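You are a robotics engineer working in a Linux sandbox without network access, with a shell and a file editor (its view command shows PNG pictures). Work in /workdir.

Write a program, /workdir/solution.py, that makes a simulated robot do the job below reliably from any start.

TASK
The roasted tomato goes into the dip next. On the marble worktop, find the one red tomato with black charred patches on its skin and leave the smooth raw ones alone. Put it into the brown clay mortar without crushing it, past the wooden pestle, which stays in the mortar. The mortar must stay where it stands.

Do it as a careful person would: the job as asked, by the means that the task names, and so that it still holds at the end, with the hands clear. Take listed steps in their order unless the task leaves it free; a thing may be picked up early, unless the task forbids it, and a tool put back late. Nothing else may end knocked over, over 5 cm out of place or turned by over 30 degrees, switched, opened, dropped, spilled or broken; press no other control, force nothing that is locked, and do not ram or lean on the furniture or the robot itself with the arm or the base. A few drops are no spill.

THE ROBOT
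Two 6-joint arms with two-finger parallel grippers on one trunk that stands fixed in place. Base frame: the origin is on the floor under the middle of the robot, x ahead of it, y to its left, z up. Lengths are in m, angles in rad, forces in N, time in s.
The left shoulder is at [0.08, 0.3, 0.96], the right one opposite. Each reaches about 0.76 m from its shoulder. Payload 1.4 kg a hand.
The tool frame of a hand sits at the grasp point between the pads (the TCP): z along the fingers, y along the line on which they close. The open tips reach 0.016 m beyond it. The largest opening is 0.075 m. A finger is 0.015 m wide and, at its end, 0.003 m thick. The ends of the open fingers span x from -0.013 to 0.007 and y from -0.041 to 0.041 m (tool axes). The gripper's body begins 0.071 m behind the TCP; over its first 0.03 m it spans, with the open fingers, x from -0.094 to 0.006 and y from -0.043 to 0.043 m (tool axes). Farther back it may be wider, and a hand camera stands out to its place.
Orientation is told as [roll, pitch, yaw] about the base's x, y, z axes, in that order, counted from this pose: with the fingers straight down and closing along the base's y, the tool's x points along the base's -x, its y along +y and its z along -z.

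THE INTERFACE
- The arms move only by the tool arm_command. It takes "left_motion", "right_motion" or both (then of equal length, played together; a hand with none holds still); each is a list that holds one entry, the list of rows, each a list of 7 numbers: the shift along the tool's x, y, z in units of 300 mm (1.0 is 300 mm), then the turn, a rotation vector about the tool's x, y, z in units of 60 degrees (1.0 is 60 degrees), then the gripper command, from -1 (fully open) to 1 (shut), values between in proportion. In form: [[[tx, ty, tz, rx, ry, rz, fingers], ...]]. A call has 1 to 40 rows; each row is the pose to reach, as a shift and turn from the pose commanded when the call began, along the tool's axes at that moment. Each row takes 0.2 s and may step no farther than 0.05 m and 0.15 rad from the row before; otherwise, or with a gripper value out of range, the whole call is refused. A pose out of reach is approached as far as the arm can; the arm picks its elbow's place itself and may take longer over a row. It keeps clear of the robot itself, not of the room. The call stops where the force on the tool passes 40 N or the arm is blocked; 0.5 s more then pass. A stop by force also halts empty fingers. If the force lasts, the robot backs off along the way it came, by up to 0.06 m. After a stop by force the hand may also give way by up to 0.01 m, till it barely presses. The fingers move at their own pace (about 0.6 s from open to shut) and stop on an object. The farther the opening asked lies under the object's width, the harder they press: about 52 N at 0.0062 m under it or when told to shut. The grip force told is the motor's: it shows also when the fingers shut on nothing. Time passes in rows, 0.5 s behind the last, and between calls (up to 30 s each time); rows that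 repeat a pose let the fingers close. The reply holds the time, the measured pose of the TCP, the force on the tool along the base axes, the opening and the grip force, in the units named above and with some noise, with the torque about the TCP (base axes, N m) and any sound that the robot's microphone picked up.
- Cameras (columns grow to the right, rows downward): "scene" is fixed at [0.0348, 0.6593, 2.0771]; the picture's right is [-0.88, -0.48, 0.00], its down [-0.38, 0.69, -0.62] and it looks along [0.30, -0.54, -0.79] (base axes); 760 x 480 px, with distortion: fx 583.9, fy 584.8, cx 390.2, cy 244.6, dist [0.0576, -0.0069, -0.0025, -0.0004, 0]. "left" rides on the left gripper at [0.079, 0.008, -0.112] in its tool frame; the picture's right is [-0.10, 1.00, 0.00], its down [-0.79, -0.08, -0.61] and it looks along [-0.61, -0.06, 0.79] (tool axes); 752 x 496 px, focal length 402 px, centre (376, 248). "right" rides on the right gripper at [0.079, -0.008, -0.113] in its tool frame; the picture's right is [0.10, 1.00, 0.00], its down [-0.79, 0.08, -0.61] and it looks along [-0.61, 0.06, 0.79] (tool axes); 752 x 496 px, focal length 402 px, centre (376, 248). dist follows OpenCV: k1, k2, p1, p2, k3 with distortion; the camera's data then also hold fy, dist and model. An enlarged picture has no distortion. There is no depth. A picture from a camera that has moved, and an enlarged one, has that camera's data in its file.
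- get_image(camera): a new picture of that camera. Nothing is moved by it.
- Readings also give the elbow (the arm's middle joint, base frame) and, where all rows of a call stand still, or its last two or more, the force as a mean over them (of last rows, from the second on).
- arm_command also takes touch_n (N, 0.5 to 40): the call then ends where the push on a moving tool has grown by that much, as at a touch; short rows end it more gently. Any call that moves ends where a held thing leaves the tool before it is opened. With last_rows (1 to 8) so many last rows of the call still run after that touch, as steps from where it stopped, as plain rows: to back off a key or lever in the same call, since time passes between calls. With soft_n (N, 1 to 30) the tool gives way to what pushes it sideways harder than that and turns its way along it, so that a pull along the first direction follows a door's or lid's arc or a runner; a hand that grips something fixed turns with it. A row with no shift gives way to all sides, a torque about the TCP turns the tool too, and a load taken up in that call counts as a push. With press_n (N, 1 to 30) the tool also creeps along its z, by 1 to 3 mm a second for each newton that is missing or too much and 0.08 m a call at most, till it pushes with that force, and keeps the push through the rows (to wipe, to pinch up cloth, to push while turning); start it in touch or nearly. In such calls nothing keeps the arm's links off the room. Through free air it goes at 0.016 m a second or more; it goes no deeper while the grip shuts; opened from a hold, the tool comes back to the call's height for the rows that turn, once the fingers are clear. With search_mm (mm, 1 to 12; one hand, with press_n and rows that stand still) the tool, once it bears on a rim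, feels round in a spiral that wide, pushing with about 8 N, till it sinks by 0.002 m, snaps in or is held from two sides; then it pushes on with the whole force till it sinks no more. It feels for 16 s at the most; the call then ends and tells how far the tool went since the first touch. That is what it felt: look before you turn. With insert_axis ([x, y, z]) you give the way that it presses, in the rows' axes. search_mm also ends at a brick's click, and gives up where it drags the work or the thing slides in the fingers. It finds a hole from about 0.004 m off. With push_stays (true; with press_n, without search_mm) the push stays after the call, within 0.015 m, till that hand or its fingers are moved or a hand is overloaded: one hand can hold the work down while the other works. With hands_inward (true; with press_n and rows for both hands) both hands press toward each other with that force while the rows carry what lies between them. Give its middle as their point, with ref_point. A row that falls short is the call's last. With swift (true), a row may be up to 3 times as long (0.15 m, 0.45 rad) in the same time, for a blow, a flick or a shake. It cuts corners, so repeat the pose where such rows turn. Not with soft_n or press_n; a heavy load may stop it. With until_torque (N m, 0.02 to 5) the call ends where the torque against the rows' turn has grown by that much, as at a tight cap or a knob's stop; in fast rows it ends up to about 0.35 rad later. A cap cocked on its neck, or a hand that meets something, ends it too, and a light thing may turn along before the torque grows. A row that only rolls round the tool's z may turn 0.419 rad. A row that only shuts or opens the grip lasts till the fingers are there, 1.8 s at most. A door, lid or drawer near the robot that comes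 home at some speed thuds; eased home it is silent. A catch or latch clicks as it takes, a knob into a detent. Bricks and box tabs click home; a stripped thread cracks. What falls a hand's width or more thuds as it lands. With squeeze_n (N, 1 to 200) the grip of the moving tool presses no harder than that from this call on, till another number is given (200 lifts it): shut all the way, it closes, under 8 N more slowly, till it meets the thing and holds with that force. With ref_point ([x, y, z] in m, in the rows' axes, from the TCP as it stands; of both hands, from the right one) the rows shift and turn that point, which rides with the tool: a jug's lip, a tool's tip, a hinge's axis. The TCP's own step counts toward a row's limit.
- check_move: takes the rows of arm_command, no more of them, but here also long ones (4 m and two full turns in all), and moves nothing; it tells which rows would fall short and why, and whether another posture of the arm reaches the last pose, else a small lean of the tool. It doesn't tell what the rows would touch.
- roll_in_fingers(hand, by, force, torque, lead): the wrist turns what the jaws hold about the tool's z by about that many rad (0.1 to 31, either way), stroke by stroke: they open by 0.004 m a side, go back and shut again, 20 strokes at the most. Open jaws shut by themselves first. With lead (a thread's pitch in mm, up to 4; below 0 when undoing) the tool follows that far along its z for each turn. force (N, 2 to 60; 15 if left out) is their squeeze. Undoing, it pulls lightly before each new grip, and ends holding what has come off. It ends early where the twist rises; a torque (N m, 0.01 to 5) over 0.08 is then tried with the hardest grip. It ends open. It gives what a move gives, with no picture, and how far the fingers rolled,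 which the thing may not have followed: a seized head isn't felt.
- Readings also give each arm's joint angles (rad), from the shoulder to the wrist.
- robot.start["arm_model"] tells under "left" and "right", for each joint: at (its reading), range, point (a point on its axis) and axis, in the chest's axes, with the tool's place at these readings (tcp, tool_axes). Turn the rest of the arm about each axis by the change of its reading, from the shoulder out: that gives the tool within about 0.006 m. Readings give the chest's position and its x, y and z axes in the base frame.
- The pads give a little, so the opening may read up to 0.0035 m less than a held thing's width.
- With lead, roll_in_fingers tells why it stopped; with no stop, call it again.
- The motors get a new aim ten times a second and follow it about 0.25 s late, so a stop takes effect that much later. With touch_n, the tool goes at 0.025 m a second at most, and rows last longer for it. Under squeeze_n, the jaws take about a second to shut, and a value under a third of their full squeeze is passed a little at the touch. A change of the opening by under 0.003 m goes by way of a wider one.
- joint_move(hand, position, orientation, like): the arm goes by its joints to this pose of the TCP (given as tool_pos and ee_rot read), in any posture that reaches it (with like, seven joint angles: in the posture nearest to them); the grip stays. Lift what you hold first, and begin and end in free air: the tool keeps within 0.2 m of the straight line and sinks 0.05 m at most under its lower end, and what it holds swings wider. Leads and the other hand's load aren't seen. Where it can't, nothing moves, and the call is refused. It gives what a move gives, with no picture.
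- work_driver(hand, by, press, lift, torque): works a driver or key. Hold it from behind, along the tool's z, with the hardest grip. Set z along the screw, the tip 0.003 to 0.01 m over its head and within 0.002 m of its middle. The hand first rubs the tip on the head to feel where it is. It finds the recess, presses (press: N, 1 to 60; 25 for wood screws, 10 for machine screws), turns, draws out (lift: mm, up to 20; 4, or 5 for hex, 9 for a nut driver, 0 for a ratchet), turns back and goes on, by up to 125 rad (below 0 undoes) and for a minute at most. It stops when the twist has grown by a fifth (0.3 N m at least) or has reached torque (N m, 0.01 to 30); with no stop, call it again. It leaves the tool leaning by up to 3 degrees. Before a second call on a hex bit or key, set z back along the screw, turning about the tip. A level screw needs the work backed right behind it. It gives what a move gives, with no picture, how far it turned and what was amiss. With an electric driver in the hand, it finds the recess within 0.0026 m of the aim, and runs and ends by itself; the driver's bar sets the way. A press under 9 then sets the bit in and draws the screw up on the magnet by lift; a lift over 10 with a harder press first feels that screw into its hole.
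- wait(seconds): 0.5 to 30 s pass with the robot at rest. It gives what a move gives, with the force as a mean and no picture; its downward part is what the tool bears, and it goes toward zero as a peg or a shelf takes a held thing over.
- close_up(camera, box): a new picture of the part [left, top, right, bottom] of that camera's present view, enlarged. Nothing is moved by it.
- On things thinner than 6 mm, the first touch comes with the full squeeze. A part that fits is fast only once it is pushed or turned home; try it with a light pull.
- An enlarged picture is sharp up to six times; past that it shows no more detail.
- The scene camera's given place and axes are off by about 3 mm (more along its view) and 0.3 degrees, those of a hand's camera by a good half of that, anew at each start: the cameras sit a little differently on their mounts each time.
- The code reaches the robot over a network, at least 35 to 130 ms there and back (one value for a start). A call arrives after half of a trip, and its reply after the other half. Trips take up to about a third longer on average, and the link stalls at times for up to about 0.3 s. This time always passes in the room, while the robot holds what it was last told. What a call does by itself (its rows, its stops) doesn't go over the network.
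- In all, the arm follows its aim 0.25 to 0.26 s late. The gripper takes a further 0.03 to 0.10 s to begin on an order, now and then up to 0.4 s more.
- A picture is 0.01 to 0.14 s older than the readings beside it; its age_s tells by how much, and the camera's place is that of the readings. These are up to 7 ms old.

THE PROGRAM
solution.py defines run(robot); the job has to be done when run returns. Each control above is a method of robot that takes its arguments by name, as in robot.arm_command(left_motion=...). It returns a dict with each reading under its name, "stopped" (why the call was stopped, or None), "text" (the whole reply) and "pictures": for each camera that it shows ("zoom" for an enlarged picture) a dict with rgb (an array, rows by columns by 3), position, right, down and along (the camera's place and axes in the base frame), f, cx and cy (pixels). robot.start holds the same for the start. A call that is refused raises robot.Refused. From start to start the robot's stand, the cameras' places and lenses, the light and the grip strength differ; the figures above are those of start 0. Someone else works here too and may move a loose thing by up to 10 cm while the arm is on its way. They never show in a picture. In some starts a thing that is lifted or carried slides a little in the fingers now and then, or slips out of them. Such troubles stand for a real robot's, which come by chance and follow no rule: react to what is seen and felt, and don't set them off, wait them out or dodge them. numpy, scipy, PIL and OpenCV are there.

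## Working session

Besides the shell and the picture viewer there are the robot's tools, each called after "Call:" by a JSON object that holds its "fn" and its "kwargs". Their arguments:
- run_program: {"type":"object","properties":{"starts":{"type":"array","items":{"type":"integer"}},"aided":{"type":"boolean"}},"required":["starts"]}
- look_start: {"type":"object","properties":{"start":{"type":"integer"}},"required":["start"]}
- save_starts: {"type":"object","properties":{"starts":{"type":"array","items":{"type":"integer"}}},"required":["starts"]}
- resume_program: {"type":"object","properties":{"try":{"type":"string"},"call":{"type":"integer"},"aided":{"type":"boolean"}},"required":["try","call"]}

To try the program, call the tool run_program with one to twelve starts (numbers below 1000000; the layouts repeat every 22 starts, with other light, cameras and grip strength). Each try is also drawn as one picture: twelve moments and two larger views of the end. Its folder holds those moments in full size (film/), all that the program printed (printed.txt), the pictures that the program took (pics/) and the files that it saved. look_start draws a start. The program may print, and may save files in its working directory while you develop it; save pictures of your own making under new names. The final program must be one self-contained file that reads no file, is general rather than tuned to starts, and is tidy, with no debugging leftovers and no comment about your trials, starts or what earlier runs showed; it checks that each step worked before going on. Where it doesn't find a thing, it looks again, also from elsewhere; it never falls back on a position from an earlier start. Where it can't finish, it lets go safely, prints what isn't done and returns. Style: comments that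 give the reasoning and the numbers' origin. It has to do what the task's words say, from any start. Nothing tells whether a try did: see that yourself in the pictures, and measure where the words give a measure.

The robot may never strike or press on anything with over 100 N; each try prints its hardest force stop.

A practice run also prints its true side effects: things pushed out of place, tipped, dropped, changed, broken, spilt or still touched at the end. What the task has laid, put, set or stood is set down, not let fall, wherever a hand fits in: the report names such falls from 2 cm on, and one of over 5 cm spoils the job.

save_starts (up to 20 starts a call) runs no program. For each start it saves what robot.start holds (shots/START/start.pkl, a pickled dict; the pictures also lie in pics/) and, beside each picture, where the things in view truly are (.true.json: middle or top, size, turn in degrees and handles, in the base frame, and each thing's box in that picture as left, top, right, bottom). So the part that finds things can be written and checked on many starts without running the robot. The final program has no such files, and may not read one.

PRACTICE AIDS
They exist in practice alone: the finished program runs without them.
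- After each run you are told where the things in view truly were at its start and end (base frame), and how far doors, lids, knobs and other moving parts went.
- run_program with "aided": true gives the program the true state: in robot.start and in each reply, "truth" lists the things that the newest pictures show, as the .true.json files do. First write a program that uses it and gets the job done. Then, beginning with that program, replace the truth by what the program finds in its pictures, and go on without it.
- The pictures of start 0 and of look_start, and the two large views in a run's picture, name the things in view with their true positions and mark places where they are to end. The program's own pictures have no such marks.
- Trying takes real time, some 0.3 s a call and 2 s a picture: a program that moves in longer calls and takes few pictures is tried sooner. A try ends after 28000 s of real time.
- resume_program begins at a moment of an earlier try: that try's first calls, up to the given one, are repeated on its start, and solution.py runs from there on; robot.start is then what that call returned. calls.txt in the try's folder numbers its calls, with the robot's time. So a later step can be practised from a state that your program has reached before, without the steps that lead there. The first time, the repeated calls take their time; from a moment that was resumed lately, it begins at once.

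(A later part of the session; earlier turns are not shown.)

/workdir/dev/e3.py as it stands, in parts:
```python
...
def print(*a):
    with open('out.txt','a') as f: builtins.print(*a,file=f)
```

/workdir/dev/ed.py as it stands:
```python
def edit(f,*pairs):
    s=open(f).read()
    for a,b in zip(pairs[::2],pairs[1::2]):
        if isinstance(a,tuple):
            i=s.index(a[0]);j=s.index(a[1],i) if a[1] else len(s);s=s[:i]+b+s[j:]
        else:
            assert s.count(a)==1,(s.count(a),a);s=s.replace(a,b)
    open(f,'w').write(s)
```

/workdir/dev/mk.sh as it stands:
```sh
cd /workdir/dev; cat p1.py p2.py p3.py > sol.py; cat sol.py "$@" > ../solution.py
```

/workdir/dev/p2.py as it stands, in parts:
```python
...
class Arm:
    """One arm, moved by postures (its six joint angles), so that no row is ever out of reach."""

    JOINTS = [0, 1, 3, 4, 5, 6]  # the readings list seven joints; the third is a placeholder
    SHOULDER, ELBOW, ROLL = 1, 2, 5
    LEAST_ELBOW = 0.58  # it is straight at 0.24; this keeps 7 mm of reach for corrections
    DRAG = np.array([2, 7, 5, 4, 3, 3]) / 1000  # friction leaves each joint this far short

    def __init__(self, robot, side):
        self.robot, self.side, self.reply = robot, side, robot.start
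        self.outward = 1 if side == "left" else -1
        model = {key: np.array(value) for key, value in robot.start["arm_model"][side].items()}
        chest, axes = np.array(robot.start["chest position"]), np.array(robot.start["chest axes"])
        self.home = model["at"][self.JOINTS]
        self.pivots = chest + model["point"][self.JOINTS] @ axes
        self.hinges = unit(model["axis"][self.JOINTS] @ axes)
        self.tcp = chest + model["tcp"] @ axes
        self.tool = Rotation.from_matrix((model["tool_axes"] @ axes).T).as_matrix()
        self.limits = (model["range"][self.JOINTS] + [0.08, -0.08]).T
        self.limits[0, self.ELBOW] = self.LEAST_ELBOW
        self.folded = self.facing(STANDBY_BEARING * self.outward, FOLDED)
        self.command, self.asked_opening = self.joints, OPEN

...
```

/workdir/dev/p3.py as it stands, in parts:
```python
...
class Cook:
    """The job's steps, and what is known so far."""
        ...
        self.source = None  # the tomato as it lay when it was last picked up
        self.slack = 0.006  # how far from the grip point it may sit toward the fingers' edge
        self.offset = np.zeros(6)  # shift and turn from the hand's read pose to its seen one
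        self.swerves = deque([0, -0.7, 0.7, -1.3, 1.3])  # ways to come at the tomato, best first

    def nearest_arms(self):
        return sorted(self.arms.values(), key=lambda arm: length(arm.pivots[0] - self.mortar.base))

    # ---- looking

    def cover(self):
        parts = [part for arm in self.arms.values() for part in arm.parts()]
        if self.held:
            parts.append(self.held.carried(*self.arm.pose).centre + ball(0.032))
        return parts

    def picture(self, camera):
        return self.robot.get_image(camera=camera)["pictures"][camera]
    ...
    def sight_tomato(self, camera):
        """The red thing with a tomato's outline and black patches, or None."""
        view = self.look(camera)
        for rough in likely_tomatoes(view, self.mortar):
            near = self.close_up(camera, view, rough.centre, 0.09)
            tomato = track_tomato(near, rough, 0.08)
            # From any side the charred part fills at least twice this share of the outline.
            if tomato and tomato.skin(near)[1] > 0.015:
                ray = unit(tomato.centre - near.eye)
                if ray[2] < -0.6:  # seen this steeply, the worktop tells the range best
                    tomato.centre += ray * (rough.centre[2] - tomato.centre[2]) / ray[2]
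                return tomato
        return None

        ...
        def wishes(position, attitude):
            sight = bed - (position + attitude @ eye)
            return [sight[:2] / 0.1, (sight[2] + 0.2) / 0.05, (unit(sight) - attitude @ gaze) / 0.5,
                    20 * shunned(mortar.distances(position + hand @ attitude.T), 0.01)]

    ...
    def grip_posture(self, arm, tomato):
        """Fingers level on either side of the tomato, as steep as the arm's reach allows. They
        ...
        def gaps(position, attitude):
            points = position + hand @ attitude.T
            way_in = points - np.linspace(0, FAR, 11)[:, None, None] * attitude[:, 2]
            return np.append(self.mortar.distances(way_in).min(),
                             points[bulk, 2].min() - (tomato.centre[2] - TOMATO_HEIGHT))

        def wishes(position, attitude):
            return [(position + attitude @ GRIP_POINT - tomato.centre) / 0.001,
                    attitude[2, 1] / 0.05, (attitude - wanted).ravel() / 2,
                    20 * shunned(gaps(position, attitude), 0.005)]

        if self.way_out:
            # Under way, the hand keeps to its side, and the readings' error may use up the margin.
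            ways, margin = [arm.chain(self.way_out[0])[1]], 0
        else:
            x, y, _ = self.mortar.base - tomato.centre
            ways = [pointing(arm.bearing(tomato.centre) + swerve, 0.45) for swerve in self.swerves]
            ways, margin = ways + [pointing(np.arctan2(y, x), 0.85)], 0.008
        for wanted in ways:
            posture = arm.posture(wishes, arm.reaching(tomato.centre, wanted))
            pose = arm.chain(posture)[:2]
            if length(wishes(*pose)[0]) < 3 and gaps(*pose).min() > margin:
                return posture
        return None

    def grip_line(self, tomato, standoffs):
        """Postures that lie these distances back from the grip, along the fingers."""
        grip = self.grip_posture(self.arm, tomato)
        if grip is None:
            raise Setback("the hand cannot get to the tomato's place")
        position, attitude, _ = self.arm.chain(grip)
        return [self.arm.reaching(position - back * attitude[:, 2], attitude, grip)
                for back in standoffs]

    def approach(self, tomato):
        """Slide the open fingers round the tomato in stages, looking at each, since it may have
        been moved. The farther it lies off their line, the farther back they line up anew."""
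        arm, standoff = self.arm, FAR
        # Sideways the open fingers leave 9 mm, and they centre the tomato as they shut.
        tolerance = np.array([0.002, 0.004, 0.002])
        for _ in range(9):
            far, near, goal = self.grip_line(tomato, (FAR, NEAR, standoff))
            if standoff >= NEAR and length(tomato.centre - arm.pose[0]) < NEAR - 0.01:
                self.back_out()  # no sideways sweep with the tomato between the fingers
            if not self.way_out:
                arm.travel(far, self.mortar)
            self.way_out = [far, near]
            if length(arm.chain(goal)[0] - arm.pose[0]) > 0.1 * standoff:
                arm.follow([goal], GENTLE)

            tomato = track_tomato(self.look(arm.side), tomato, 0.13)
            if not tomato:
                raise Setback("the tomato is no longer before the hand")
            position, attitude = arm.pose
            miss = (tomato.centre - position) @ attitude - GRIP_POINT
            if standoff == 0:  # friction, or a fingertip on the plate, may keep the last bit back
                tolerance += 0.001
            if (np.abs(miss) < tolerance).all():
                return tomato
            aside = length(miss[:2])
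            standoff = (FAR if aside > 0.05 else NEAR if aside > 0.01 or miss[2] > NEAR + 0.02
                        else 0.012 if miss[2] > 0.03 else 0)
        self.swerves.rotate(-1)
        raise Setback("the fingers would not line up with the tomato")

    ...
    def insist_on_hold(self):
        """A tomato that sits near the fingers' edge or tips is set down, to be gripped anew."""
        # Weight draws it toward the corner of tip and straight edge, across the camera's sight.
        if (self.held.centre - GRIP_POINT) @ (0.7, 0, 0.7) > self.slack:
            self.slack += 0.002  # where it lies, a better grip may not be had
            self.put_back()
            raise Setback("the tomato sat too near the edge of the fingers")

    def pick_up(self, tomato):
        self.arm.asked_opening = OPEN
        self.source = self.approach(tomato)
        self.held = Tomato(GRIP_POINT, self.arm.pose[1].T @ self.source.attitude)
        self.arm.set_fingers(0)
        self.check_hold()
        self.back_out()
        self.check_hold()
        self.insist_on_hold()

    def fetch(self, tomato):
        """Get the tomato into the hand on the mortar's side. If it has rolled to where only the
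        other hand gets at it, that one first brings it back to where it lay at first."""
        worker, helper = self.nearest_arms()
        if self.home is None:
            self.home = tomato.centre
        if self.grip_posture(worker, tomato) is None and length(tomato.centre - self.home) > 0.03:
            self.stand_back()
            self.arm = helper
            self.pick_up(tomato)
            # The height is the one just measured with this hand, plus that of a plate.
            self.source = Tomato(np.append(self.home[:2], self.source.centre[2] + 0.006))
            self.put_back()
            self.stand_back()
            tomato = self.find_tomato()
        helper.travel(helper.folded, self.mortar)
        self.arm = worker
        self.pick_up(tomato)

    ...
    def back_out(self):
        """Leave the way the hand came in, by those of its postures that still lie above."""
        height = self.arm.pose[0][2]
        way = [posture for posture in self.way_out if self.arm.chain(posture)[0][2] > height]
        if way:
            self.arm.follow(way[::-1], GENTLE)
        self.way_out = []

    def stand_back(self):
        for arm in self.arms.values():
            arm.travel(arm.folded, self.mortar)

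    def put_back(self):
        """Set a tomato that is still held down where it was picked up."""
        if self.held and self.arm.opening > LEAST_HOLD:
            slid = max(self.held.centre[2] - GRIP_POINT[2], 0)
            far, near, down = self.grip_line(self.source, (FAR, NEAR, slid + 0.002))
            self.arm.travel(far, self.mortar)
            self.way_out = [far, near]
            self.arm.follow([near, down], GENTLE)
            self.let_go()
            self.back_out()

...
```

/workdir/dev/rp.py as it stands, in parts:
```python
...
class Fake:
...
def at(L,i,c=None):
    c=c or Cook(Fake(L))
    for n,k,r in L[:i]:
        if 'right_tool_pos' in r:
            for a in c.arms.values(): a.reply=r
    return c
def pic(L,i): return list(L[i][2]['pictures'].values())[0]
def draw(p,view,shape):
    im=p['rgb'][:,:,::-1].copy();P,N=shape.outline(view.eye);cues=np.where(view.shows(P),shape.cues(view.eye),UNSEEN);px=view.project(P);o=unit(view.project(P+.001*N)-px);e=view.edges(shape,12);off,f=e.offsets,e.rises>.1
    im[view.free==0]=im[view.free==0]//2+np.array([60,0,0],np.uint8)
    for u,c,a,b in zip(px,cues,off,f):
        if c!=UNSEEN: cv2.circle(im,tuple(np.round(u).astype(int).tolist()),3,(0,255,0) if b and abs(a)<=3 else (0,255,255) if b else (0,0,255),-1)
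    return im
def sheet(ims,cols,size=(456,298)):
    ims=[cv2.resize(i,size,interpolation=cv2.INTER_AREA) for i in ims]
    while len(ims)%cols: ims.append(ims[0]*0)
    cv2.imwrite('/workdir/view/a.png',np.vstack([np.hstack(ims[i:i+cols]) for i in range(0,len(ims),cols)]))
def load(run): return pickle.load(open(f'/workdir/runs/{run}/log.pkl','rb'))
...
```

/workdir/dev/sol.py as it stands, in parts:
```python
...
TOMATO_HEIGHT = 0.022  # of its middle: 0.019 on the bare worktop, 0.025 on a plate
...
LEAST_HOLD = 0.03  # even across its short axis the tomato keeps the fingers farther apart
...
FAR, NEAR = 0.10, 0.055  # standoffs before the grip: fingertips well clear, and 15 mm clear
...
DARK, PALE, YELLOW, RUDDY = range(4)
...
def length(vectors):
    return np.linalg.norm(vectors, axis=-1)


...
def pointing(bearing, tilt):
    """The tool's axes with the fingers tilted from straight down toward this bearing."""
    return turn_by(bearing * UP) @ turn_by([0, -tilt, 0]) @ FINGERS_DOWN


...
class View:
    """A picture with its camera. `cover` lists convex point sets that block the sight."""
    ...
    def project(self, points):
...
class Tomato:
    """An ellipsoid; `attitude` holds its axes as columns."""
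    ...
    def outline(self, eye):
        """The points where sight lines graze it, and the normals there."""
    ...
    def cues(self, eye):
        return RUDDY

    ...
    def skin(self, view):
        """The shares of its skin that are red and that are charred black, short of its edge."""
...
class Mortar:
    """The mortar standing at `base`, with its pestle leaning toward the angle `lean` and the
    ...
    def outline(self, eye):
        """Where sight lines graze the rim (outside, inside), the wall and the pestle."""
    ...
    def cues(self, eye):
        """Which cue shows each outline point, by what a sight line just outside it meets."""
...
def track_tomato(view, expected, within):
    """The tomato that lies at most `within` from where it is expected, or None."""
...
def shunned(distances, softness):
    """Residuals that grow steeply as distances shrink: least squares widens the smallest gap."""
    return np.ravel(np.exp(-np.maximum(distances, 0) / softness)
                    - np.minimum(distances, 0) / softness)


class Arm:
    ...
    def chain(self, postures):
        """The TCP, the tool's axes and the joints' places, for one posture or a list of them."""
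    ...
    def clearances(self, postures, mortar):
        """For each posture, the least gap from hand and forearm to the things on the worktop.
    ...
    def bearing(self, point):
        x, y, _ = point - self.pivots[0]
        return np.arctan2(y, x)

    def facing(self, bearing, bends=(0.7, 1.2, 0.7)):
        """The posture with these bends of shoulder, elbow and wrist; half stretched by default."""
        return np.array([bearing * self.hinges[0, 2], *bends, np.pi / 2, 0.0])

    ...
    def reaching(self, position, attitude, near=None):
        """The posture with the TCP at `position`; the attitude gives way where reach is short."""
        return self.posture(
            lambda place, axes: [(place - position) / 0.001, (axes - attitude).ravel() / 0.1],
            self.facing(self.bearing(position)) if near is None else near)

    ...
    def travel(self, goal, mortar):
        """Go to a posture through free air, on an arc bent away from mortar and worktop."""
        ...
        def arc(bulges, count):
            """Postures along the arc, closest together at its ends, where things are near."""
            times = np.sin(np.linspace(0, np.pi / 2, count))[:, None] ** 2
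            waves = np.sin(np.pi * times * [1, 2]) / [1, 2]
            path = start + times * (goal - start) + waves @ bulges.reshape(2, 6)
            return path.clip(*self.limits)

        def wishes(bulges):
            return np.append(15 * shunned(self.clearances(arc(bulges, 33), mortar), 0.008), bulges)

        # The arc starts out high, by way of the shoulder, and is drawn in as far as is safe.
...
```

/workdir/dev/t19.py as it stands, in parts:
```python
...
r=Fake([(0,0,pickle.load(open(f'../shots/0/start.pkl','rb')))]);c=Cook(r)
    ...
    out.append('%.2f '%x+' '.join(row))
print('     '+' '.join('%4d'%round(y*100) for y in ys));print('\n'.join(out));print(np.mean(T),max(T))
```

```bash
cd /workdir/dev; cat ../runs/018_start18/out.txt | grep -v 'get_image\|close_up\|track None' | head -60 | cut -c1-110; echo; cat ../runs/019_start21/out.txt | grep 'sight_tomato \[\|arm_c'| head -30 | cut -c1-100
```

```text
1 joint_move right 0 t 40.3 [ 287.9 -410.9 1084.6] [ -1. -71. -25.] F [-1. -1.  3.] 0.0748 
2 joint_move left 0 t 41.0 [ 288.9  409.6 1083.7] [  0. -71.  25.] F [-0.  1.  0.] 0.0751 
   # sight_mortar (array([ 519.9, -198.2,  900. ]), 25, array([-4.7,  2. ,  0. ])) 1.6s
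   # track (array([842.2, 227.1, 917.7]), [0.48, 0.0])
   # sight_tomato None 0.5s
   # sight_tomato None 0.7s
   # sight_tomato None 0.7s
14 arm_command right 18 t 49.8 [ 234.7 -121.9 1130. ] [ -0. -28.  46.] F [-1. -1. -3.] 0.0748 
   # track (array([546.7, -61.1, 911.2]), [0.57, 0.34])
   # sight_tomato [546.7 -61.1 911.2] 0.4s
17 arm_command right 40 t 60.6 [ 384.3 -115.6 1321.2] [ 68. -25. -95.] F [-0.  2.  4.] 0.0748 
18 arm_command right 23 t 65.7 [491.8   3.3 968.6] [ 32. -45. -80.] F [-4. -5. -1.] 0.0748 
   # track (array([568.5, -42.4, 917.7]), [0.38, 0.24])
20 arm_command right 6 t 68.1 [532.8  -8.7 951.5] [ 30. -48. -76.] F [2. 3. 2.] 0.0748 
   # track (array([585.9, -56.2, 915.1]), [0.39, 0.25])
22 arm_command right 7 t 71.1 [504.3  13.6 968.5] [ 31. -47. -74.] F [7. 9. 2.] 0.0748 
23 arm_command right 40 t 80.0 [ 123.2 -382.5 1464.7] [ 105.   -3. -121.] F [ 2. -2. -1.] 0.0748 
24 arm_command right 34 t 81.7 [ 225.1 -339.9 1378. ] [  93.  -30. -118.] F [-0.  0. -0.] 0.0748 
25 arm_command right 16 t 85.5 [ 290.7 -415.4 1086.3] [ -2. -72. -25.] F [1. 2. 3.] 0.0748 
   # sight_mortar (array([ 520. , -197.9,  900. ]), 25, array([-4.7,  1.9,  0. ])) 1.4s
   # sight_tomato None 0.7s
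   # sight_tomato None 0.8s
   # sight_tomato None 0.8s
37 arm_command right 18 t 94.2 [ 237.7 -124.9 1127.2] [ -1. -27.  46.] F [-0. -1. -0.] 0.0748 
   # track (array([546.8, -60.7, 910.8]), [0.57, 0.34])
   # sight_tomato [546.8 -60.7 910.8] 0.4s
40 arm_command right 40 t 105.0 [ 375.6 -132.1 1333.6] [ 70. -24. -96.] F [-1.  1.  3.] 0.0748 
41 arm_command right 24 t 110.4 [496.8  -4.2 964.4] [ 32. -46. -81.] F [-0.  0.  1.] 0.0748 
   # track (array([568.3, -42.5, 917.3]), [0.37, 0.24])
43 arm_command right 6 t 112.7 [537.  -15.9 948.6] [ 30. -48. -76.] F [-0. -0.  0.] 0.0748 
   # track (array([571.6, -41.8, 918.1]), [0.38, 0.23])
45 arm_command right 6 t 114.9 [567.9 -39.3 925.7] [ 30. -49. -78.] F [-0.  1.  1.] 0.0748 
   # track (array([574.4, -41.1, 916.1]), [0.31, 0.2])
47 arm_command right 2 t 116.3 [577.4 -43.1 923.7] [ 28. -50. -74.] F [2. 4. 3.] 0.0748 
   # track (array([574.6, -40.9, 915.9]), [0.3, 0.2])
49 arm_command right 14 t 120.1 [513.4   6.6 962.4] [ 30. -49. -72.] F [4. 5. 0.] 0.0748 
50 arm_command right 40 t 128.8 [ 252.8 -306.1 1480. ] [  92.    6. -114.] F [ 1. -1.  5.] 0.0748 
51 arm_command right 40 t 129.9 [ 225.7 -335.2 1491.8] [  94.   10. -115.] F [ 0. -0. -4.] 0.0748 
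52 arm_command right 24 t 135.4 [ 288.  -405.9 1082. ] [ -1. -71. -25.] F [2. 2. 2.] 0.0748 
   # sight_mortar (array([ 519.9, -198. ,  900. ]), 25, array([-4.7,  1.8,  0. ])) 1.2s
   # sight_tomato None 0.6s
   # track (array([838.2, 299.2, 934. ]), [0.47, 0.02])
   # sight_tomato [838.2 299.2 934. ] 0.8s
61 arm_command right 1 t 142.1 [ 289.1 -404.4 1080.6] [ -1. -71. -25.] F [-2. -1. -0.] 0.0748 
   # track (array([833.2, 282.1, 911.2]), [0.51, 0.0])
   # sight_tomato None 0.7s
65 arm_command right 18 t 147.2 [ 230.8 -115.8 1127.7] [  0. -28.  47.] F [-0. -1. -4.] 0.0748 
   # track (array([546.9, -59.8, 911.4]), [0.58, 0.34])
   # sight_tomato [546.9 -59.8 911.4] 0.5s
68 arm_command right 40 t 158.5 [ 394.8  -95.2 1300.6] [ 65. -27. -92.] F [0. 4. 4.] 0.0748 
69 arm_command right 22 t 163.7 [486.2  12.3 964.9] [ 31. -46. -78.] F [ -7. -11.  -3.] 0.0748 
70 arm_command right 1 t 164.4 [486.6  12.1 962.8] [ 31. -46. -78.] F [-5. -6. -2.] 0.0748 
   # track (array([569.6, -42.2, 917.6]), [0.38, 0.24])
72 arm_command right 7 t 166.9 [528.3   2.6 949.4] [ 31. -47. -75.] F [-0.  1.  0.] 0.0748 
   # track (array([576. , -46.1, 916.4]), [0.39, 0.21])
74 arm_command right 4 t 169.3 [533.9  -2.3 941.8] [ 34. -45. -82.] F [-7. -8. -3.] 0.0748 
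   # track (array([576.1, -44.7, 915.2]), [0.36, 0.19])
76 arm_command right 2 t 170.8 [535.2  -1.1 943. ] [ 33. -46. -80.] F [5. 6. 1.] 0.0748 
   # track (array([576.4, -45.3, 915.4]), [0.36, 0.19])
78 arm_command right 2 t 172.1 [535.4  -1.  939.5] [ 34. -46. -80.] F [4. 4. 0.] 0.0748 

14 arm_command right 18 t 53.7 [ 232.9 -121.7 1130.6] [ -0. -28.  46.] F [-0. -2. -4.] 0.0749 
   # sight_tomato [ 530.1 -100.1  913.9] 0.3s
17 arm_command right 18 t 60.4 [ 287.3 -411.3 1083.7] [  0. -71. -26.] F [2. 1. 3.] 0.0749 
29 arm_command right 18 t 69.8 [ 233.7 -122.  1130.6] [  0. -28.  46.] F [-1. -3. -4.] 0.0749 
   # sight_tomato [ 529.2 -100.3  914.4] 0.3s
32 arm_command right 18 t 75.9 [ 288.1 -411.8 1084.4] [ -0. -71. -26.] F [ 1. -1.  4.] 0.0749 
44 arm_command right 18 t 85.2 [ 234.4 -121.  1130.1] [  0. -28.  46.] F [-1. -1. -3.] 0.0749 
   # sight_tomato [ 525.3 -101.1  916. ] 0.3s
47 arm_command right 6 t 88.3 [ 298.4 -225.9 1130.9] [ -0. -28.  17.] F [-0.  2. -2.] 0.0749 
   # sight_tomato [ 512.6 -105.5  923.8] 0.3s
50 arm_command right 8 t 91.7 [ 296.3 -373.5 1130.5] [ -0. -28. -17.] F [-3.  3. -5.] 0.0749 
52 arm_command right 10 t 94.6 [ 288.1 -410.4 1084.5] [ -1. -71. -25.] F [-0.  0.  3.] 0.0749 
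53 arm_command left 18 t 98.9 [ 233.5  121.6 1131.5] [ -0. -28. -46.] F [ 0.  2. -2.] 0.0749 
57 arm_command left 6 t 101.6 [ 295.4  226.1 1130.4] [ -0. -28. -18.] F [-1. -1. -1.] 0.0749 
59 arm_command left 8 t 104.0 [ 298.8  372.6 1130.3] [ -0. -28.  17.] F [-0. -3. -1.] 0.0749 
61 arm_command left 10 t 107.0 [ 288.6  409.1 1083.3] [ -1. -71.  26.] F [0. 1. 1.] 0.0749 
73 arm_command right 18 t 117.0 [ 234.2 -122.5 1129.8] [ -0. -28.  46.] F [-1. -2. -5.] 0.0749 
   # sight_tomato [ 528.8 -100.1  914. ] 0.3s
76 arm_command right 18 t 123.6 [ 287.9 -411.6 1084.3] [  0. -71. -26.] F [1. 1. 3.] 0.0749 
88 arm_command right 18 t 132.7 [ 233.6 -122.  1130.8] [  0. -28.  46.] F [-1. -2. -4.] 0.0749 
   # sight_tomato [ 526.3 -101.1  915.5] 0.3s
91 arm_command right 6 t 135.6 [ 299.4 -225.7 1129.7] [ -0. -28.  17.] F [0. 1. 1.] 0.0749 
   # sight_tomato [ 512.2 -105.9  923.9] 0.3s
94 arm_command right 8 t 139.6 [ 297.5 -373.9 1131.5] [ -0. -28. -17.] F [-0.  2. -2.] 0.0749 
96 arm_command right 10 t 142.5 [ 288.3 -411.4 1084.1] [ -1. -71. -25.] F [ 1. -2.  3.] 0.0749 
97 arm_command left 18 t 146.8 [ 234.   121.6 1130.6] [  0. -28. -45.] F [-1.  1. -4.] 0.0749 
   # sight_tomato [ 611.9 -158.2  922.6] 0.4s
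100 arm_command left 6 t 150.2 [ 296.5  224.4 1129.9] [ -0. -28. -18.] F [-3. -0. -5.] 0.0749 
102 arm_command left 8 t 152.6 [ 300.4  373.2 1129.7] [ -0. -28.  17.] F [1. 0. 1.] 0.0749 
104 arm_command left 10 t 155.5 [ 288.2  409.1 1084. ] [ -1. -71.  27.] F [ 1. -2.  2.] 0.0749 
```

```bash
cd /workdir/dev; python - <<'E'
from rp import *
Q=[]
for f in glob.glob('/workdir/runs/013*/log.pkl'):
    L=pickle.load(open(f,'rb'));Q+=[r['right_joint angles'] for n,k,r in L if 'right_joint angles' in r]
Q=np.array(Q);print(Q.min(0).tolist(),Q.max(0).tolist());print(Cook(Fake(L)).arm.limits.round(2).tolist())
E
python - <<'E'
from ed import edit
edit('p3.py',
'''            # From any side the charred part fills at least twice this share of the outline.
            if tomato and tomato.skin(near)[1] > 0.015:''','''            red, black = tomato.skin(near) if tomato else (0, 0)
            # It is red or black nearly all over, and 3 to 45 % black, depending on the side seen.
            if black > 0.025 and red + black > 0.6:''',
'''points[bulk, 2].min() - (tomato.centre[2] - TOMATO_HEIGHT))''','''points[bulk, 2].min() - tomato.centre[2])  # as high as a plate's rim''')
edit('p2.py','''    SHOULDER, ELBOW, ROLL = 1, 2, 5
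''','''    SHOULDER, ELBOW, SWING, ROLL = 1, 2, 4, 5
''','''    DRAG =''','''    MOST_SWING = 1.15  # of the wrist to either side; toward a right angle it locks up
    DRAG =''','''        self.limits[0, self.ELBOW] = self.LEAST_ELBOW
''','''        self.limits[0, self.ELBOW] = self.LEAST_ELBOW
        self.limits[:, self.SWING] = np.pi / 2 - self.MOST_SWING, np.pi / 2 + self.MOST_SWING
''')
E
sh mk.sh dbg.py;(python t19.py .52 > after.txt & python t19.py .57 > after2.txt; wait); paste after.txt after2.txt; python - <<'E'
from rp import *
L=load('018_start18')
for i in (17,18,23,24,50,51): print(L[i][2]['right_joint angles'])
print(L[24][2]['text'].split('chest axes')[-1][:500])
E
```

```text
[-0.632, -0.962, 0.0, 0.531, 0.443, 1.372, -0.628] [0.702, 1.08, 0.0, 2.407, 1.539, 1.759, 1.787]
[[-2.5, -1.46, 0.58, -1.46, 0.11, -1.98], [2.94, 1.98, 2.97, 1.46, 3.03, 1.98]]
+ + [0.15, 0.19] [[47.0, 1180.0], [54.0, 1146.0]]	+ + [0.16, 0.17] [[44.0, 1172.0], [45.0, 1146.0]]
       12    8    4    0   -4   -8  -12  -16  -20	       12    8    4    0   -4   -8  -12  -16  -20
0.64 l++  l++  l++  l++     -    -    -    -    -	0.64 l++  l++  l++  l++     -    -    -    o    o
0.60 l++  l++  r+++ r+++ l++     -    -    o    o	0.60 l++  l++  r+++ r+++ l++     -    o    o    o
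0.56 r+++ r+++ r+++ r+++ r+++    -    o    o    o	0.56 r+++ r+++ r+++ r+++ r+++ l++     o    o    o
0.52 r+++ r+++ r+++ r+++ r+++ l++     o    o    o	0.52 r+++ r+++ r+++ r+++ r+++ r+++    o    o    o
0.48 r+++ r+++ r+++ r+++ r+++ r+++    o    o    o	0.48 r+++ r+++ r+++ r+++ r+++ r+++ r+++    o    o
0.44 r+++ r+++ r+++ r+++ r+++ r+++    -    o    o	0.44 r+++ r+++ r+++ r+++ r+++ r+++ r+++ r+++ r+++
0.40 r+++ r+++ r+++ r+++ r+++ r+++ r+++ r+++ r+++	0.40 r+++ r+++ r+++ r+++ r+++ r+++ r+++ r+++ r+++
0.16024631916239318 0.29598160200000123	0.14949135825757573 0.2744336429999983
[0.824, 0.18, 0.0, 0.571, 1.464, 2.545, 1.665]
[0.82, 0.951, 0.0, 0.623, 1.466, 2.501, 1.923]
[0.386, -0.799, 0.0, 1.018, 0.953, 2.436, 1.208]
[0.346, -0.757, 0.0, 1.344, 0.925, 2.372, 0.998]
[0.735, -0.326, 0.0, 0.654, 1.147, 2.719, 1.597]
[0.651, -0.354, 0.0, 0.583, 1.18, 2.672, 1.599]
: [[1.0, 0.0, 0.0], [0.0, 1.0, 0.0], [0.0, 0.0, 1.0]]
```

```bash
cd /workdir/dev; python - <<'E'
from ed import edit
edit('p3.py','''points[bulk, 2].min() - tomato.centre[2])  # as high as a plate's rim''','''points[bulk, 2].min() - (tomato.centre[2] - TOMATO_HEIGHT))''')
edit('p2.py','''            return np.append(15 * shunned(self.clearances(arc(bulges, 33), mortar), 0.008), bulges)
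''','''            """A flat arc, and little nearness to things, summed over the length of the way."""
            path = arc(bulges, 33)
            stretches = length(np.gradient(path, axis=0))
            nearness = shunned(self.clearances(path, mortar), 0.008)
            return np.append(bulges, 60 * np.sqrt(stretches) * nearness / (1 + 15 * at_ends))

        at_ends = shunned(self.clearances(np.array([start, goal]), mortar), 0.008).max()
''')
E
sed -i 's/print(np.mean(T),max(T))/print(np.mean(T),max(T),np.sort(np.array(G)[:,1])[-8:]*1e3)/' t19.py
sh mk.sh dbg.py;(python t19.py .52 > after.txt & python t19.py .57 > after2.txt; wait); paste after.txt after2.txt
cat > t21.py <<'E'
from rp import *
L=load('018_start18');M=Mortar(np.r_[.52,-.198,.9],np.radians(25))
for i in (22,49,78):
    c=at(L,i+1);a=c.arm
    a.follow=lambda p,pace:print(a.chain(p)[0][:,2].max(),(a.clearances(p,M)[:20]*1e3).round())
    a.travel(a.folded,M)
L=load('014_start18');c=at(L,66);a=c.arm;a.follow=lambda p,pace:print(a.chain(p)[0][:,2].max(),(a.clearances(p,M)[:20]*1e3).round());a.travel(a.folded,M)
E
python t21.py; sed -i 's| / (1 + 15 \* at_ends))|)|' sol.py; python t21.py
```

```text
+ + [0.13, 0.18] [[48.0, 1181.0], [51.0, 1143.0]]	+ + [0.18, 0.17] [[44.0, 1173.0], [45.0, 1143.0]]
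       12    8    4    0   -4   -8  -12  -16  -20	       12    8    4    0   -4   -8  -12  -16  -20
0.64 l++  l++  r+++ r+++ r+++ l++     -    -    -	0.64 l++  r+++ r+++ r+++ r+++ l++     -    o    o
0.60 r+++ r+++ r+++ r+++ r+++ l++     -    o    o	0.60 r+++ r+++ r+++ r+++ r+++ l++     o    o    o
0.56 r+++ r+++ r+++ r+++ r+++ l++     o    o    o	0.56 r+++ r+++ r+++ r+++ r+++ r+++    o    o    o
0.52 r+++ r+++ r+++ r+++ r+++ r+++    o    o    o	0.52 r+++ r+++ r+++ r+++ r+++ r+++    o    o    o
0.48 r+++ r+++ r+++ r+++ r+++ r+++    o    o    o	0.48 r+++ r+++ r+++ r+++ r+++ r+++ r+++    o    o
0.44 r+++ r+++ r+++ r+++ r+++ r+++ r+++    o    o	0.44 r+++ r+++ r+++ r+++ r+++ r+++ r+++ r+++ r+++
0.40 r+++ r+++ r+++ r+++ r+++ r+++ r+++ r+++ r+++	0.40 r+++ r+++ r+++ r+++ r+++ r+++ r+++ r+++ r+++
0.18788320938518507 0.3219873760000027 [1177.6 1177.6 1177.6 1181.  1181.3 1181.3 1184.6 1184.6]	0.2086588694109588 0.32338179999999994 [1181.8 1181.8 1182.9 1182.9 1189.4 1189.4 1196.  1196. ]
1.2057343647168106 [ 12.  19.  30.  45.  50.  46.  41.  35.  43.  57.  77.  95. 102. 114. 111. 103.  97.  88.  87.  92.]
1.2105136333039428 [  6.  13.  25.  38.  40.  37.  33.  29.  40.  59.  82.  89.  99. 113. 116. 108. 100.  91.  89.  93.]
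1.1945827213387927 [-21. -11.   2.  18.  21.  25.  24.  19.  23.  40.  64.  70.  81.  95. 102.  94.  89.  82.  83.  90.]
1.1478442197510192 [ 3.  7. 12. 19. 27. 37. 47. 53. 58. 58. 54. 46. 43. 46. 50. 62. 63. 56. 62. 76.]
1.1758650453230246 [11. 15. 22. 31. 43. 57. 65. 64. 60. 52. 46. 46. 54. 72. 77. 90. 82. 81. 81. 91.]
1.198796797943246 [  5.   9.  15.  24.  35.  48.  57.  58.  53.  42.  33.  37.  55.  62.  86. 102. 112. 122. 138. 150.]
1.231532097039785 [-21. -14.  -2.  14.  32.  39.  45.  45.  42.  51.  65.  84. 101. 114. 133. 133. 133. 134. 132. 131.]
1.2160423576242312 [  3.   5.   9.  14.  20.  27.  35.  41.  47.  50.  45.  34.  45.  64.  86. 117. 123. 129. 142. 152.]
```

```bash
cd /workdir/dev; python - <<'E'
from ed import edit
edit('p2.py',''' / (1 + 15 * at_ends))

        at_ends = shunned(self.clearances(np.array([start, goal]), mortar), 0.008).max()
''',''')
''')
E
sh mk.sh dbg.py;(python t19.py .52 > after.txt & python t19.py .57 > after2.txt; wait); paste after.txt after2.txt | sed -n '1p;$p'; grep -c x after.txt after2.txt
```

```text
+ + [0.13, 0.21] [[48.0, 1181.0], [51.0, 1143.0]]	+ + [0.21, 0.21] [[44.0, 1173.0], [45.0, 1144.0]]
0.20047034551851844 0.4396362319999998 [1200.1 1200.1 1200.5 1200.5 1204.3 1204.3 1209.3 1209.3]	0.20192902267808224 0.3837849480000006 [1212.3 1212.3 1213.8 1213.8 1216.7 1216.7 1229.6 1229.6]
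after.txt:0
after2.txt:0
```

Call:
{"fn": "resume_program", "kwargs": {"try": "014_start18", "call": 24}}

```text
start 18: the program ran to its end; ended at 212 s after 122 calls; force stops 0; side effects: roasted tomato was dropped, not set down; roasted tomato was let fall 22 cm into its place; picture: runs/020_start18/film.png
truly, at the start (base frame, m): roasted tomato middle [0.5, 0.059, 0.925], turned -90.0 degrees; clay mortar middle [0.52, -0.2, 0.981], turned -90.0 degrees; side plate middle [0.5, 0.06, 0.91], turned -90.0 degrees; kitchen scale tare button middle [0.634, 0.36, 0.919], slid to -0.0 (shut 0.0, open 0.002); spring onion slice middle [0.478, -0.198, 0.95], turned -135.0 degrees; roasted shallot piece middle [0.473, -0.182, 0.953], turned -108.0 degrees; spring onion slice middle [0.486, -0.186, 0.948], turned -168.0 degrees; roasted garlic clove middle [0.482, -0.185, 0.937], turned -59.0 degrees; roasted garlic clove middle [0.494, -0.19, 0.939], turned -131.0 degrees; roasted shallot piece middle [0.485, -0.167, 0.951], turned 48.0 degrees; top drawer middle [0.547, -0.4, 0.779], slid to 0.0 (shut 0.0, open 0.475); roasted shallot piece middle [0.498, -0.168, 0.944], turned 56.0 degrees; tongs middle [0.736, 0.285, 0.915], turned 2.0 degrees; kitchen scale middle [0.72, 0.415, 0.909], turned -90.0 degrees
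truly, at the end (base frame, m): roasted tomato middle [0.571, -0.041, 0.922], turned -100.0 degrees; clay mortar middle [0.52, -0.2, 0.981], turned -90.0 degrees; spring onion slice middle [0.478, -0.198, 0.95], turned -135.0 degrees; roasted shallot piece middle [0.473, -0.182, 0.953], turned -108.0 degrees; spring onion slice middle [0.486, -0.186, 0.948], turned -168.0 degrees; roasted garlic clove middle [0.482, -0.185, 0.937], turned -59.0 degrees; roasted garlic clove middle [0.494, -0.19, 0.939], turned -131.0 degrees; roasted shallot piece middle [0.485, -0.167, 0.951], turned 48.0 degrees; roasted shallot piece middle [0.498, -0.168, 0.944], turned 56.0 degrees; kitchen scale tare button middle [0.634, 0.36, 0.919], slid to -0.0 (shut 0.0, open 0.002); wooden pestle middle [0.579, -0.173, 1.058], turned -168.0 degrees; side plate middle [0.5, 0.06, 0.91], turned -90.0 degrees
truly, parts that move: kitchen scale tare button slides from 0 (shut) to 2 (open) mm: -0 at the start, -0 to -0 on the way, -0 at the end; top drawer slides from 0 (shut) to 475 (open) mm: 0 at the start, 0 to 0 on the way, 0 at the end
Setback: the hand cannot get to the tomato's place
Setback: the tomato is no longer before the hand
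Setback: the hand cannot get to the tomato's place
Setback: the hand cannot get to the tomato's place
Setback: the hand cannot get to the tomato's place
Setback: the hand cannot get to the tomato's place
Not done: the roasted tomato has not been seen lying in the mortar.
```

```bash
cd /workdir; grep -n 'arm_command' runs/012_start4/out.txt | sed -n 7,13p | cut -c1-110
```

```text
29:19 arm_command right 13 t 25.1 [ 458.4   -9.3 1011.2] [ -0. -24.  36.] F [ 2. -0. -2.] 0.0495 
34:21 arm_command right 8 t 27.9 [ 487.4 -116.6 1125.8] [ -2. -38.  34.] F [-3. -1. -5.] 0.0495 
35:22 arm_command right 2 t 29.1 [ 489.8 -143.8 1136.6] [ -3. -39.  34.] F [-2. -2. -4.] 0.0751 
36:23 arm_command right 7 t 35.7 [ 487.  -145.7 1137.7] [ -3. -39.  34.] F [-1. -2. -2.] 0.0002 
37:24 arm_command right 18 t 40.0 [ 288.2 -410.7 1084.2] [ -1. -71. -25.] F [ 0. -0.  3.] 0.0751 
44:29 arm_command right 20 t 46.0 [ 521.2 -268.7 1111.1] [  38.    3. -103.] F [-7. -1. -6.] 0.0751 
46:31 arm_command right 40 t 55.2 [ 563.9 -296.5 1122.1] [-48.   7. 102.] F [4. 0. 4.] 0.0751 
```

```bash
cd /workdir/dev; cat ../runs/020_start18/out.txt | grep -v 'get_image\|close_up\|sight_tomato None\|\[8[0-9][0-9]\.\|sight_mortar' | uniq | head -42 | cut -c1-100
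```

```text
1 joint_move right 0 t 40.3 [ 287.9 -410.9 1084.6] [ -1. -71. -25.] F [-1. -1.  3.] 0.0748 
2 joint_move left 0 t 41.0 [ 288.9  409.6 1083.7] [  0. -71.  25.] F [-0.  1.  0.] 0.0751 
   # track None
14 arm_command right 18 t 49.5 [ 234.1 -121.6 1129.4] [  0. -28.  46.] F [-1. -2. -4.] 0.0748 
   # track (array([546.8, -60.9, 911.4]), [0.57, 0.34])
   # sight_tomato [546.8 -60.9 911.4] 0.5s
17 arm_command right 26 t 58.6 [491.3   3.5 969.6] [ 32. -45. -80.] F [-6. -8. -3.] 0.0748 
   # track (array([569.3, -42.6, 917.8]), [0.39, 0.25])
19 arm_command right 7 t 61.1 [534.5  -7.  949.8] [ 31. -47. -77.] F [-7. -8. -2.] 0.0748 
   # track (array([594.2, -66. , 914.2]), [0.44, 0.27])
21 arm_command right 7 t 63.7 [505.4  13.6 970.3] [ 32. -47. -75.] F [ 0. -0. -1.] 0.0748 
22 arm_command right 34 t 71.5 [ 288.2 -410.4 1084.9] [  1. -71. -27.] F [2. 1. 4.] 0.0748 
   # track None
34 arm_command right 18 t 79.5 [ 234.  -120.5 1131.3] [  0. -28.  46.] F [ 0. -3. -5.] 0.0748 
   # track (array([546.9, -61.1, 911.3]), [0.57, 0.34])
   # sight_tomato [546.9 -61.1 911.3] 0.4s
37 arm_command right 26 t 87.8 [490.9   3.6 972.1] [ 32. -45. -80.] F [ -6. -11.  -3.] 0.0748 
   # track (array([568.7, -42.8, 917.5]), [0.38, 0.25])
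39 arm_command right 7 t 90.4 [533.7  -8.6 950.4] [ 30. -47. -76.] F [-5. -6. -1.] 0.0748 
   # track None
41 arm_command right 7 t 93.1 [504.6  13.2 966.5] [ 31. -47. -75.] F [ 0. -2. -2.] 0.0748 
42 arm_command right 31 t 100.2 [ 288.4 -410.6 1084.3] [  1. -71. -26.] F [1. 0. 4.] 0.0748 
   # track None
54 arm_command right 18 t 108.0 [ 233.3 -122.  1130.1] [  0. -28.  46.] F [-1. -2. -4.] 0.0748 
   # track (array([546.3, -61.1, 911.3]), [0.55, 0.35])
   # sight_tomato [546.3 -61.1 911.3] 0.3s
57 arm_command right 26 t 115.6 [491.5   3.7 971.8] [ 32. -45. -80.] F [-2. -3. -1.] 0.0748 
   # track (array([569.4, -43.3, 917.7]), [0.39, 0.24])
59 arm_command right 7 t 118.1 [532.8  -9.2 950. ] [ 31. -47. -78.] F [-4. -4. -1.] 0.0748 
   # track (array([593.4, -63.9, 915. ]), [0.45, 0.26])
61 arm_command right 7 t 120.5 [506.4  13.8 978.3] [ 34. -46. -78.] F [3. 4. 2.] 0.0748 
62 arm_command right 32 t 128.0 [ 288.3 -410.9 1084.8] [  0. -71. -26.] F [1. 2. 3.] 0.0748 
   # track None
74 arm_command right 18 t 135.9 [ 233.6 -120.8 1130.1] [  0. -28.  46.] F [ 0. -1.  2.] 0.0748 
   # track (array([546.7, -60.9, 911.3]), [0.56, 0.34])
   # sight_tomato [546.7 -60.9 911.3] 0.4s
77 arm_command right 26 t 143.8 [491.4   3.5 971.6] [ 32. -45. -80.] F [-1. -0.  0.] 0.0748 
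   # track (array([568.8, -43.2, 917.8]), [0.4, 0.24])
79 arm_command right 7 t 146.2 [532.5  -8.6 951.8] [ 32. -47. -78.] F [-6. -7. -2.] 0.0748 
   # track (array([591.4, -62.6, 913.8]), [0.43, 0.27])
81 arm_command right 7 t 149.1 [506.   12.8 977.8] [ 34. -46. -77.] F [ -6. -10.  -3.] 0.0748 
82 arm_command right 33 t 156.4 [ 287.3 -409.7 1082.8] [ -0. -71. -26.] F [-1. -1.  1.] 0.0748 
```

```bash
cd /workdir/dev; cat > t22.py <<'E'
from rp import *
L=load('020_start18');ims=[]
for i0 in (18,38,58):
    t=Tomato(np.r_[.547,-.061,.911])
    for i in (i0,i0+2):
        c=at(L,i);v=View(pic(L,i),c.cover(),.003);n=track_tomato(v,t,.13);print(n and n.centre*1e3);t=n or t
        x,y=v.project(t.centre).astype(int);cr=lambda im:cv2.getRectSubPix(im,(300,200),(float(x),float(y)))
        ims.append(cr(draw(pic(L,i),v,t)))
    ims.append(cr(cv2.cvtColor((v.cues[RUDDY]*90+190).clip(0,255).astype(np.uint8),8)))
sheet(ims[:6],3)
E
python t22.py
```

```text
[569.  -42.5 917.7]
[585.2 -56.2 915. ]
[569.6 -43.7 917.3]
None
[569.8 -43.7 917.6]
[579.6 -49.9 914.8]
```

View /workdir/view/a.png

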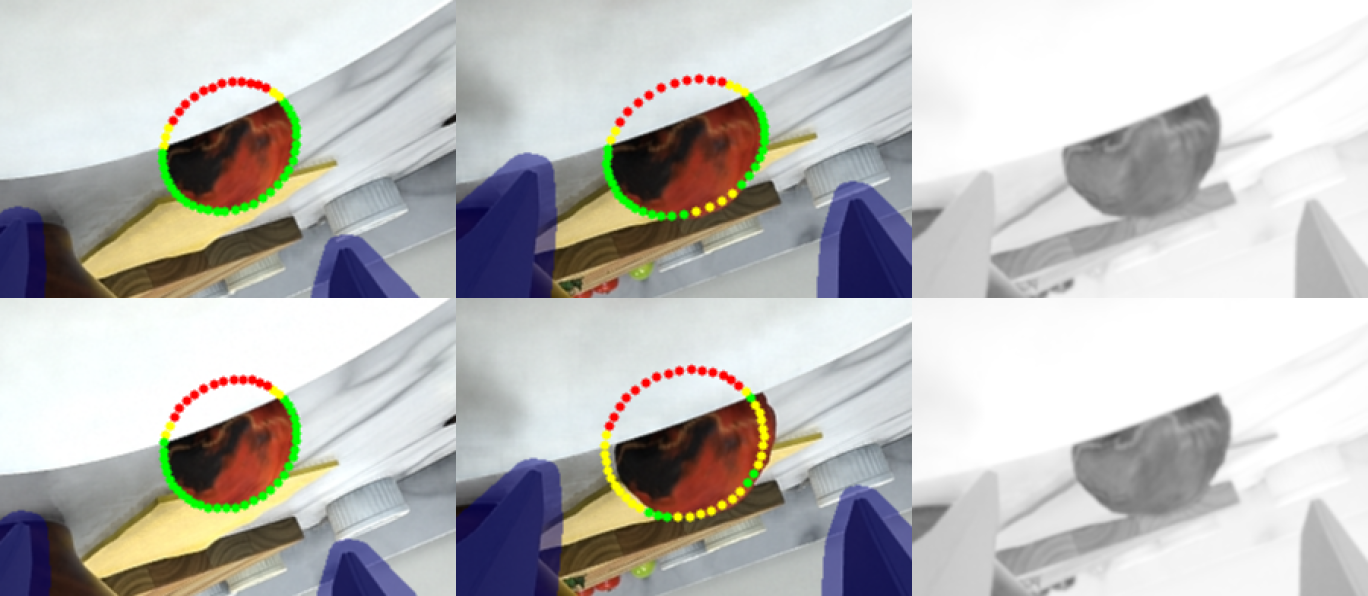

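```bash
cd /workdir/dev; python - <<'E'
from ed import edit
edit('p3.py',
('''        if self.way_out:
            # Under way''','''    def grip_line('''),'''        x, y, _ = self.mortar.base - tomato.centre
        ways = [pointing(arm.bearing(tomato.centre) + swerve, 0.45) for swerve in self.swerves]
        for wanted in ways + [pointing(np.arctan2(y, x), 0.85)]:
            posture = arm.posture(wishes, arm.reaching(tomato.centre, wanted))
            pose = arm.chain(posture)[:2]
            # On the way already taken, the readings' error may use up the margin meant for it.
            margin = 0 if self.way_out and arm.points_like(posture) else 0.008
            if length(wishes(*pose)[0]) < 3 and gaps(*pose).min() > margin:
                return posture
        return None

''',
'''            if standoff >= NEAR and length(tomato.centre - arm.pose[0]) < NEAR - 0.01:
                self.back_out()  # no sideways sweep with the tomato between the fingers
''','''            between = length(tomato.centre - arm.pose[0]) < NEAR - 0.01
            if not arm.points_like(goal):
                self.back_out()
                goal, standoff = far, FAR
            elif between and standoff >= NEAR:
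                self.back_out()  # no sideways sweep with the tomato between the fingers
''',
'''                tolerance += 0.001
''','''                tolerance = np.minimum(1.5 * tolerance, 0.009)
''',
'''        self.swerves.rotate(-1)
''','',
'''        self.source = self.approach(tomato)
''','''        try:
            self.source = self.approach(tomato)
        except Setback:
            self.swerves.rotate(-1)
            raise
''',
('''        if self.grip_posture(worker, tomato) is None''','''            self.put_back()
            self.stand_back()'''),'''        if self.grip_posture(worker, tomato) is None and self.has_strayed(tomato):
            self.stand_back()
            self.arm = helper
            self.pick_up(tomato)
''',
'''    # ---- looking
''','''    def has_strayed(self, tomato):
        return length(tomato.centre - self.home) > 0.03  # more than two cameras disagree by

    # ---- looking
''',
'''        """Set a tomato that is still held down where it was picked up."""
        if self.held and self.arm.opening > LEAST_HOLD:
''','''        """Set a tomato that is still held down where it was first seen."""
        if self.held and self.arm.opening > LEAST_HOLD:
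            place = self.source
            if self.has_strayed(place):  # the height as this hand measured it, plus a plate's
                place = Tomato(np.append(self.home[:2], place.centre[2] + 0.006))
''',
'self.grip_line(self.source, (FAR','self.grip_line(place, (FAR')
edit('p2.py','''    def facing(self''','''    def points_like(self, posture):
        """Whether the hand has this posture's attitude already, to within a small correction."""
        return Rotation.from_matrix(self.pose[1].T @ self.chain(posture)[1]).magnitude() < 0.35

    def facing(self''')
E
sh mk.sh dbg.py; sed -n '/def approach/,/def check_hold/p' sol.py
```

```text
    def approach(self, tomato):
        """Slide the open fingers round the tomato in stages, looking at each, since it may have
        been moved. The farther it lies off their line, the farther back they line up anew."""
        arm, standoff = self.arm, FAR
        # Sideways the open fingers leave 9 mm, and they centre the tomato as they shut.
        tolerance = np.array([0.002, 0.004, 0.002])
        for _ in range(9):
            far, near, goal = self.grip_line(tomato, (FAR, NEAR, standoff))
            between = length(tomato.centre - arm.pose[0]) < NEAR - 0.01
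            if not arm.points_like(goal):
                self.back_out()
                goal, standoff = far, FAR
            elif between and standoff >= NEAR:
                self.back_out()  # no sideways sweep with the tomato between the fingers
            if not self.way_out:
                arm.travel(far, self.mortar)
            self.way_out = [far, near]
            if length(arm.chain(goal)[0] - arm.pose[0]) > 0.1 * standoff:
                arm.follow([goal], GENTLE)

            tomato = track_tomato(self.look(arm.side), tomato, 0.13)
            if not tomato:
                raise Setback("the tomato is no longer before the hand")
            position, attitude = arm.pose
            miss = (tomato.centre - position) @ attitude - GRIP_POINT
            if standoff == 0:  # friction, or a fingertip on the plate, may keep the last bit back
                tolerance = np.minimum(1.5 * tolerance, 0.009)
            if (np.abs(miss) < tolerance).all():
                return tomato
            aside = length(miss[:2])
            standoff = (FAR if aside > 0.05 else NEAR if aside > 0.01 or miss[2] > NEAR + 0.02
                        else 0.012 if miss[2] > 0.03 else 0)
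        raise Setback("the fingers would not line up with the tomato")

    def check_hold(self):
```

Call:
{"fn": "resume_program", "kwargs": {"try": "014_start18", "call": 24}}

```text
start 18: the program ran to its end; ended at 336 s after 179 calls; force stops 0; side effects: roasted tomato was dropped, not set down; roasted tomato was let fall 22 cm into its place; picture: runs/021_start18/film.png
truly, at the start (base frame, m): roasted tomato middle [0.5, 0.059, 0.925], turned -90.0 degrees; clay mortar middle [0.52, -0.2, 0.981], turned -90.0 degrees; side plate middle [0.5, 0.06, 0.91], turned -90.0 degrees; kitchen scale tare button middle [0.634, 0.36, 0.919], slid to -0.0 (shut 0.0, open 0.002); spring onion slice middle [0.478, -0.198, 0.95], turned -135.0 degrees; roasted shallot piece middle [0.473, -0.182, 0.953], turned -108.0 degrees; spring onion slice middle [0.486, -0.186, 0.948], turned -168.0 degrees; roasted garlic clove middle [0.482, -0.185, 0.937], turned -59.0 degrees; roasted garlic clove middle [0.494, -0.19, 0.939], turned -131.0 degrees; roasted shallot piece middle [0.485, -0.167, 0.951], turned 48.0 degrees; top drawer middle [0.547, -0.4, 0.779], slid to 0.0 (shut 0.0, open 0.475); roasted shallot piece middle [0.498, -0.168, 0.944], turned 56.0 degrees; tongs middle [0.736, 0.285, 0.915], turned 2.0 degrees; kitchen scale middle [0.72, 0.415, 0.909], turned -90.0 degrees
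truly, at the end (base frame, m): roasted tomato middle [0.572, -0.038, 0.92], turned -109.0 degrees; clay mortar middle [0.52, -0.2, 0.981], turned -90.0 degrees; spring onion slice middle [0.478, -0.198, 0.95], turned -135.0 degrees; roasted shallot piece middle [0.473, -0.182, 0.953], turned -108.0 degrees; spring onion slice middle [0.486, -0.186, 0.948], turned -168.0 degrees; roasted garlic clove middle [0.482, -0.185, 0.937], turned -59.0 degrees; roasted garlic clove middle [0.494, -0.19, 0.939], turned -131.0 degrees; roasted shallot piece middle [0.485, -0.167, 0.951], turned 48.0 degrees; roasted shallot piece middle [0.498, -0.168, 0.944], turned 56.0 degrees; kitchen scale tare button middle [0.634, 0.36, 0.919], slid to -0.0 (shut 0.0, open 0.002); wooden pestle middle [0.579, -0.173, 1.058], turned -168.0 degrees; side plate middle [0.491, 0.051, 0.91], turned -75.0 degrees
truly, parts that move: kitchen scale tare button slides from 0 (shut) to 2 (open) mm: -0 at the start, -0 to -0 on the way, -0 at the end; top drawer slides from 0 (shut) to 475 (open) mm: 0 at the start, 0 to 0 on the way, 0 at the end
Setback: the right hand is held up 0.022 m from its goal
Setback: the tomato is no longer before the hand
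Setback: the tomato is no longer before the hand
Setback: the tomato is no longer before the hand
Setback: the hand cannot get to the tomato's place
Setback: the fingers would not line up with the tomato
Not done: the roasted tomato has not been seen lying in the mortar.
```

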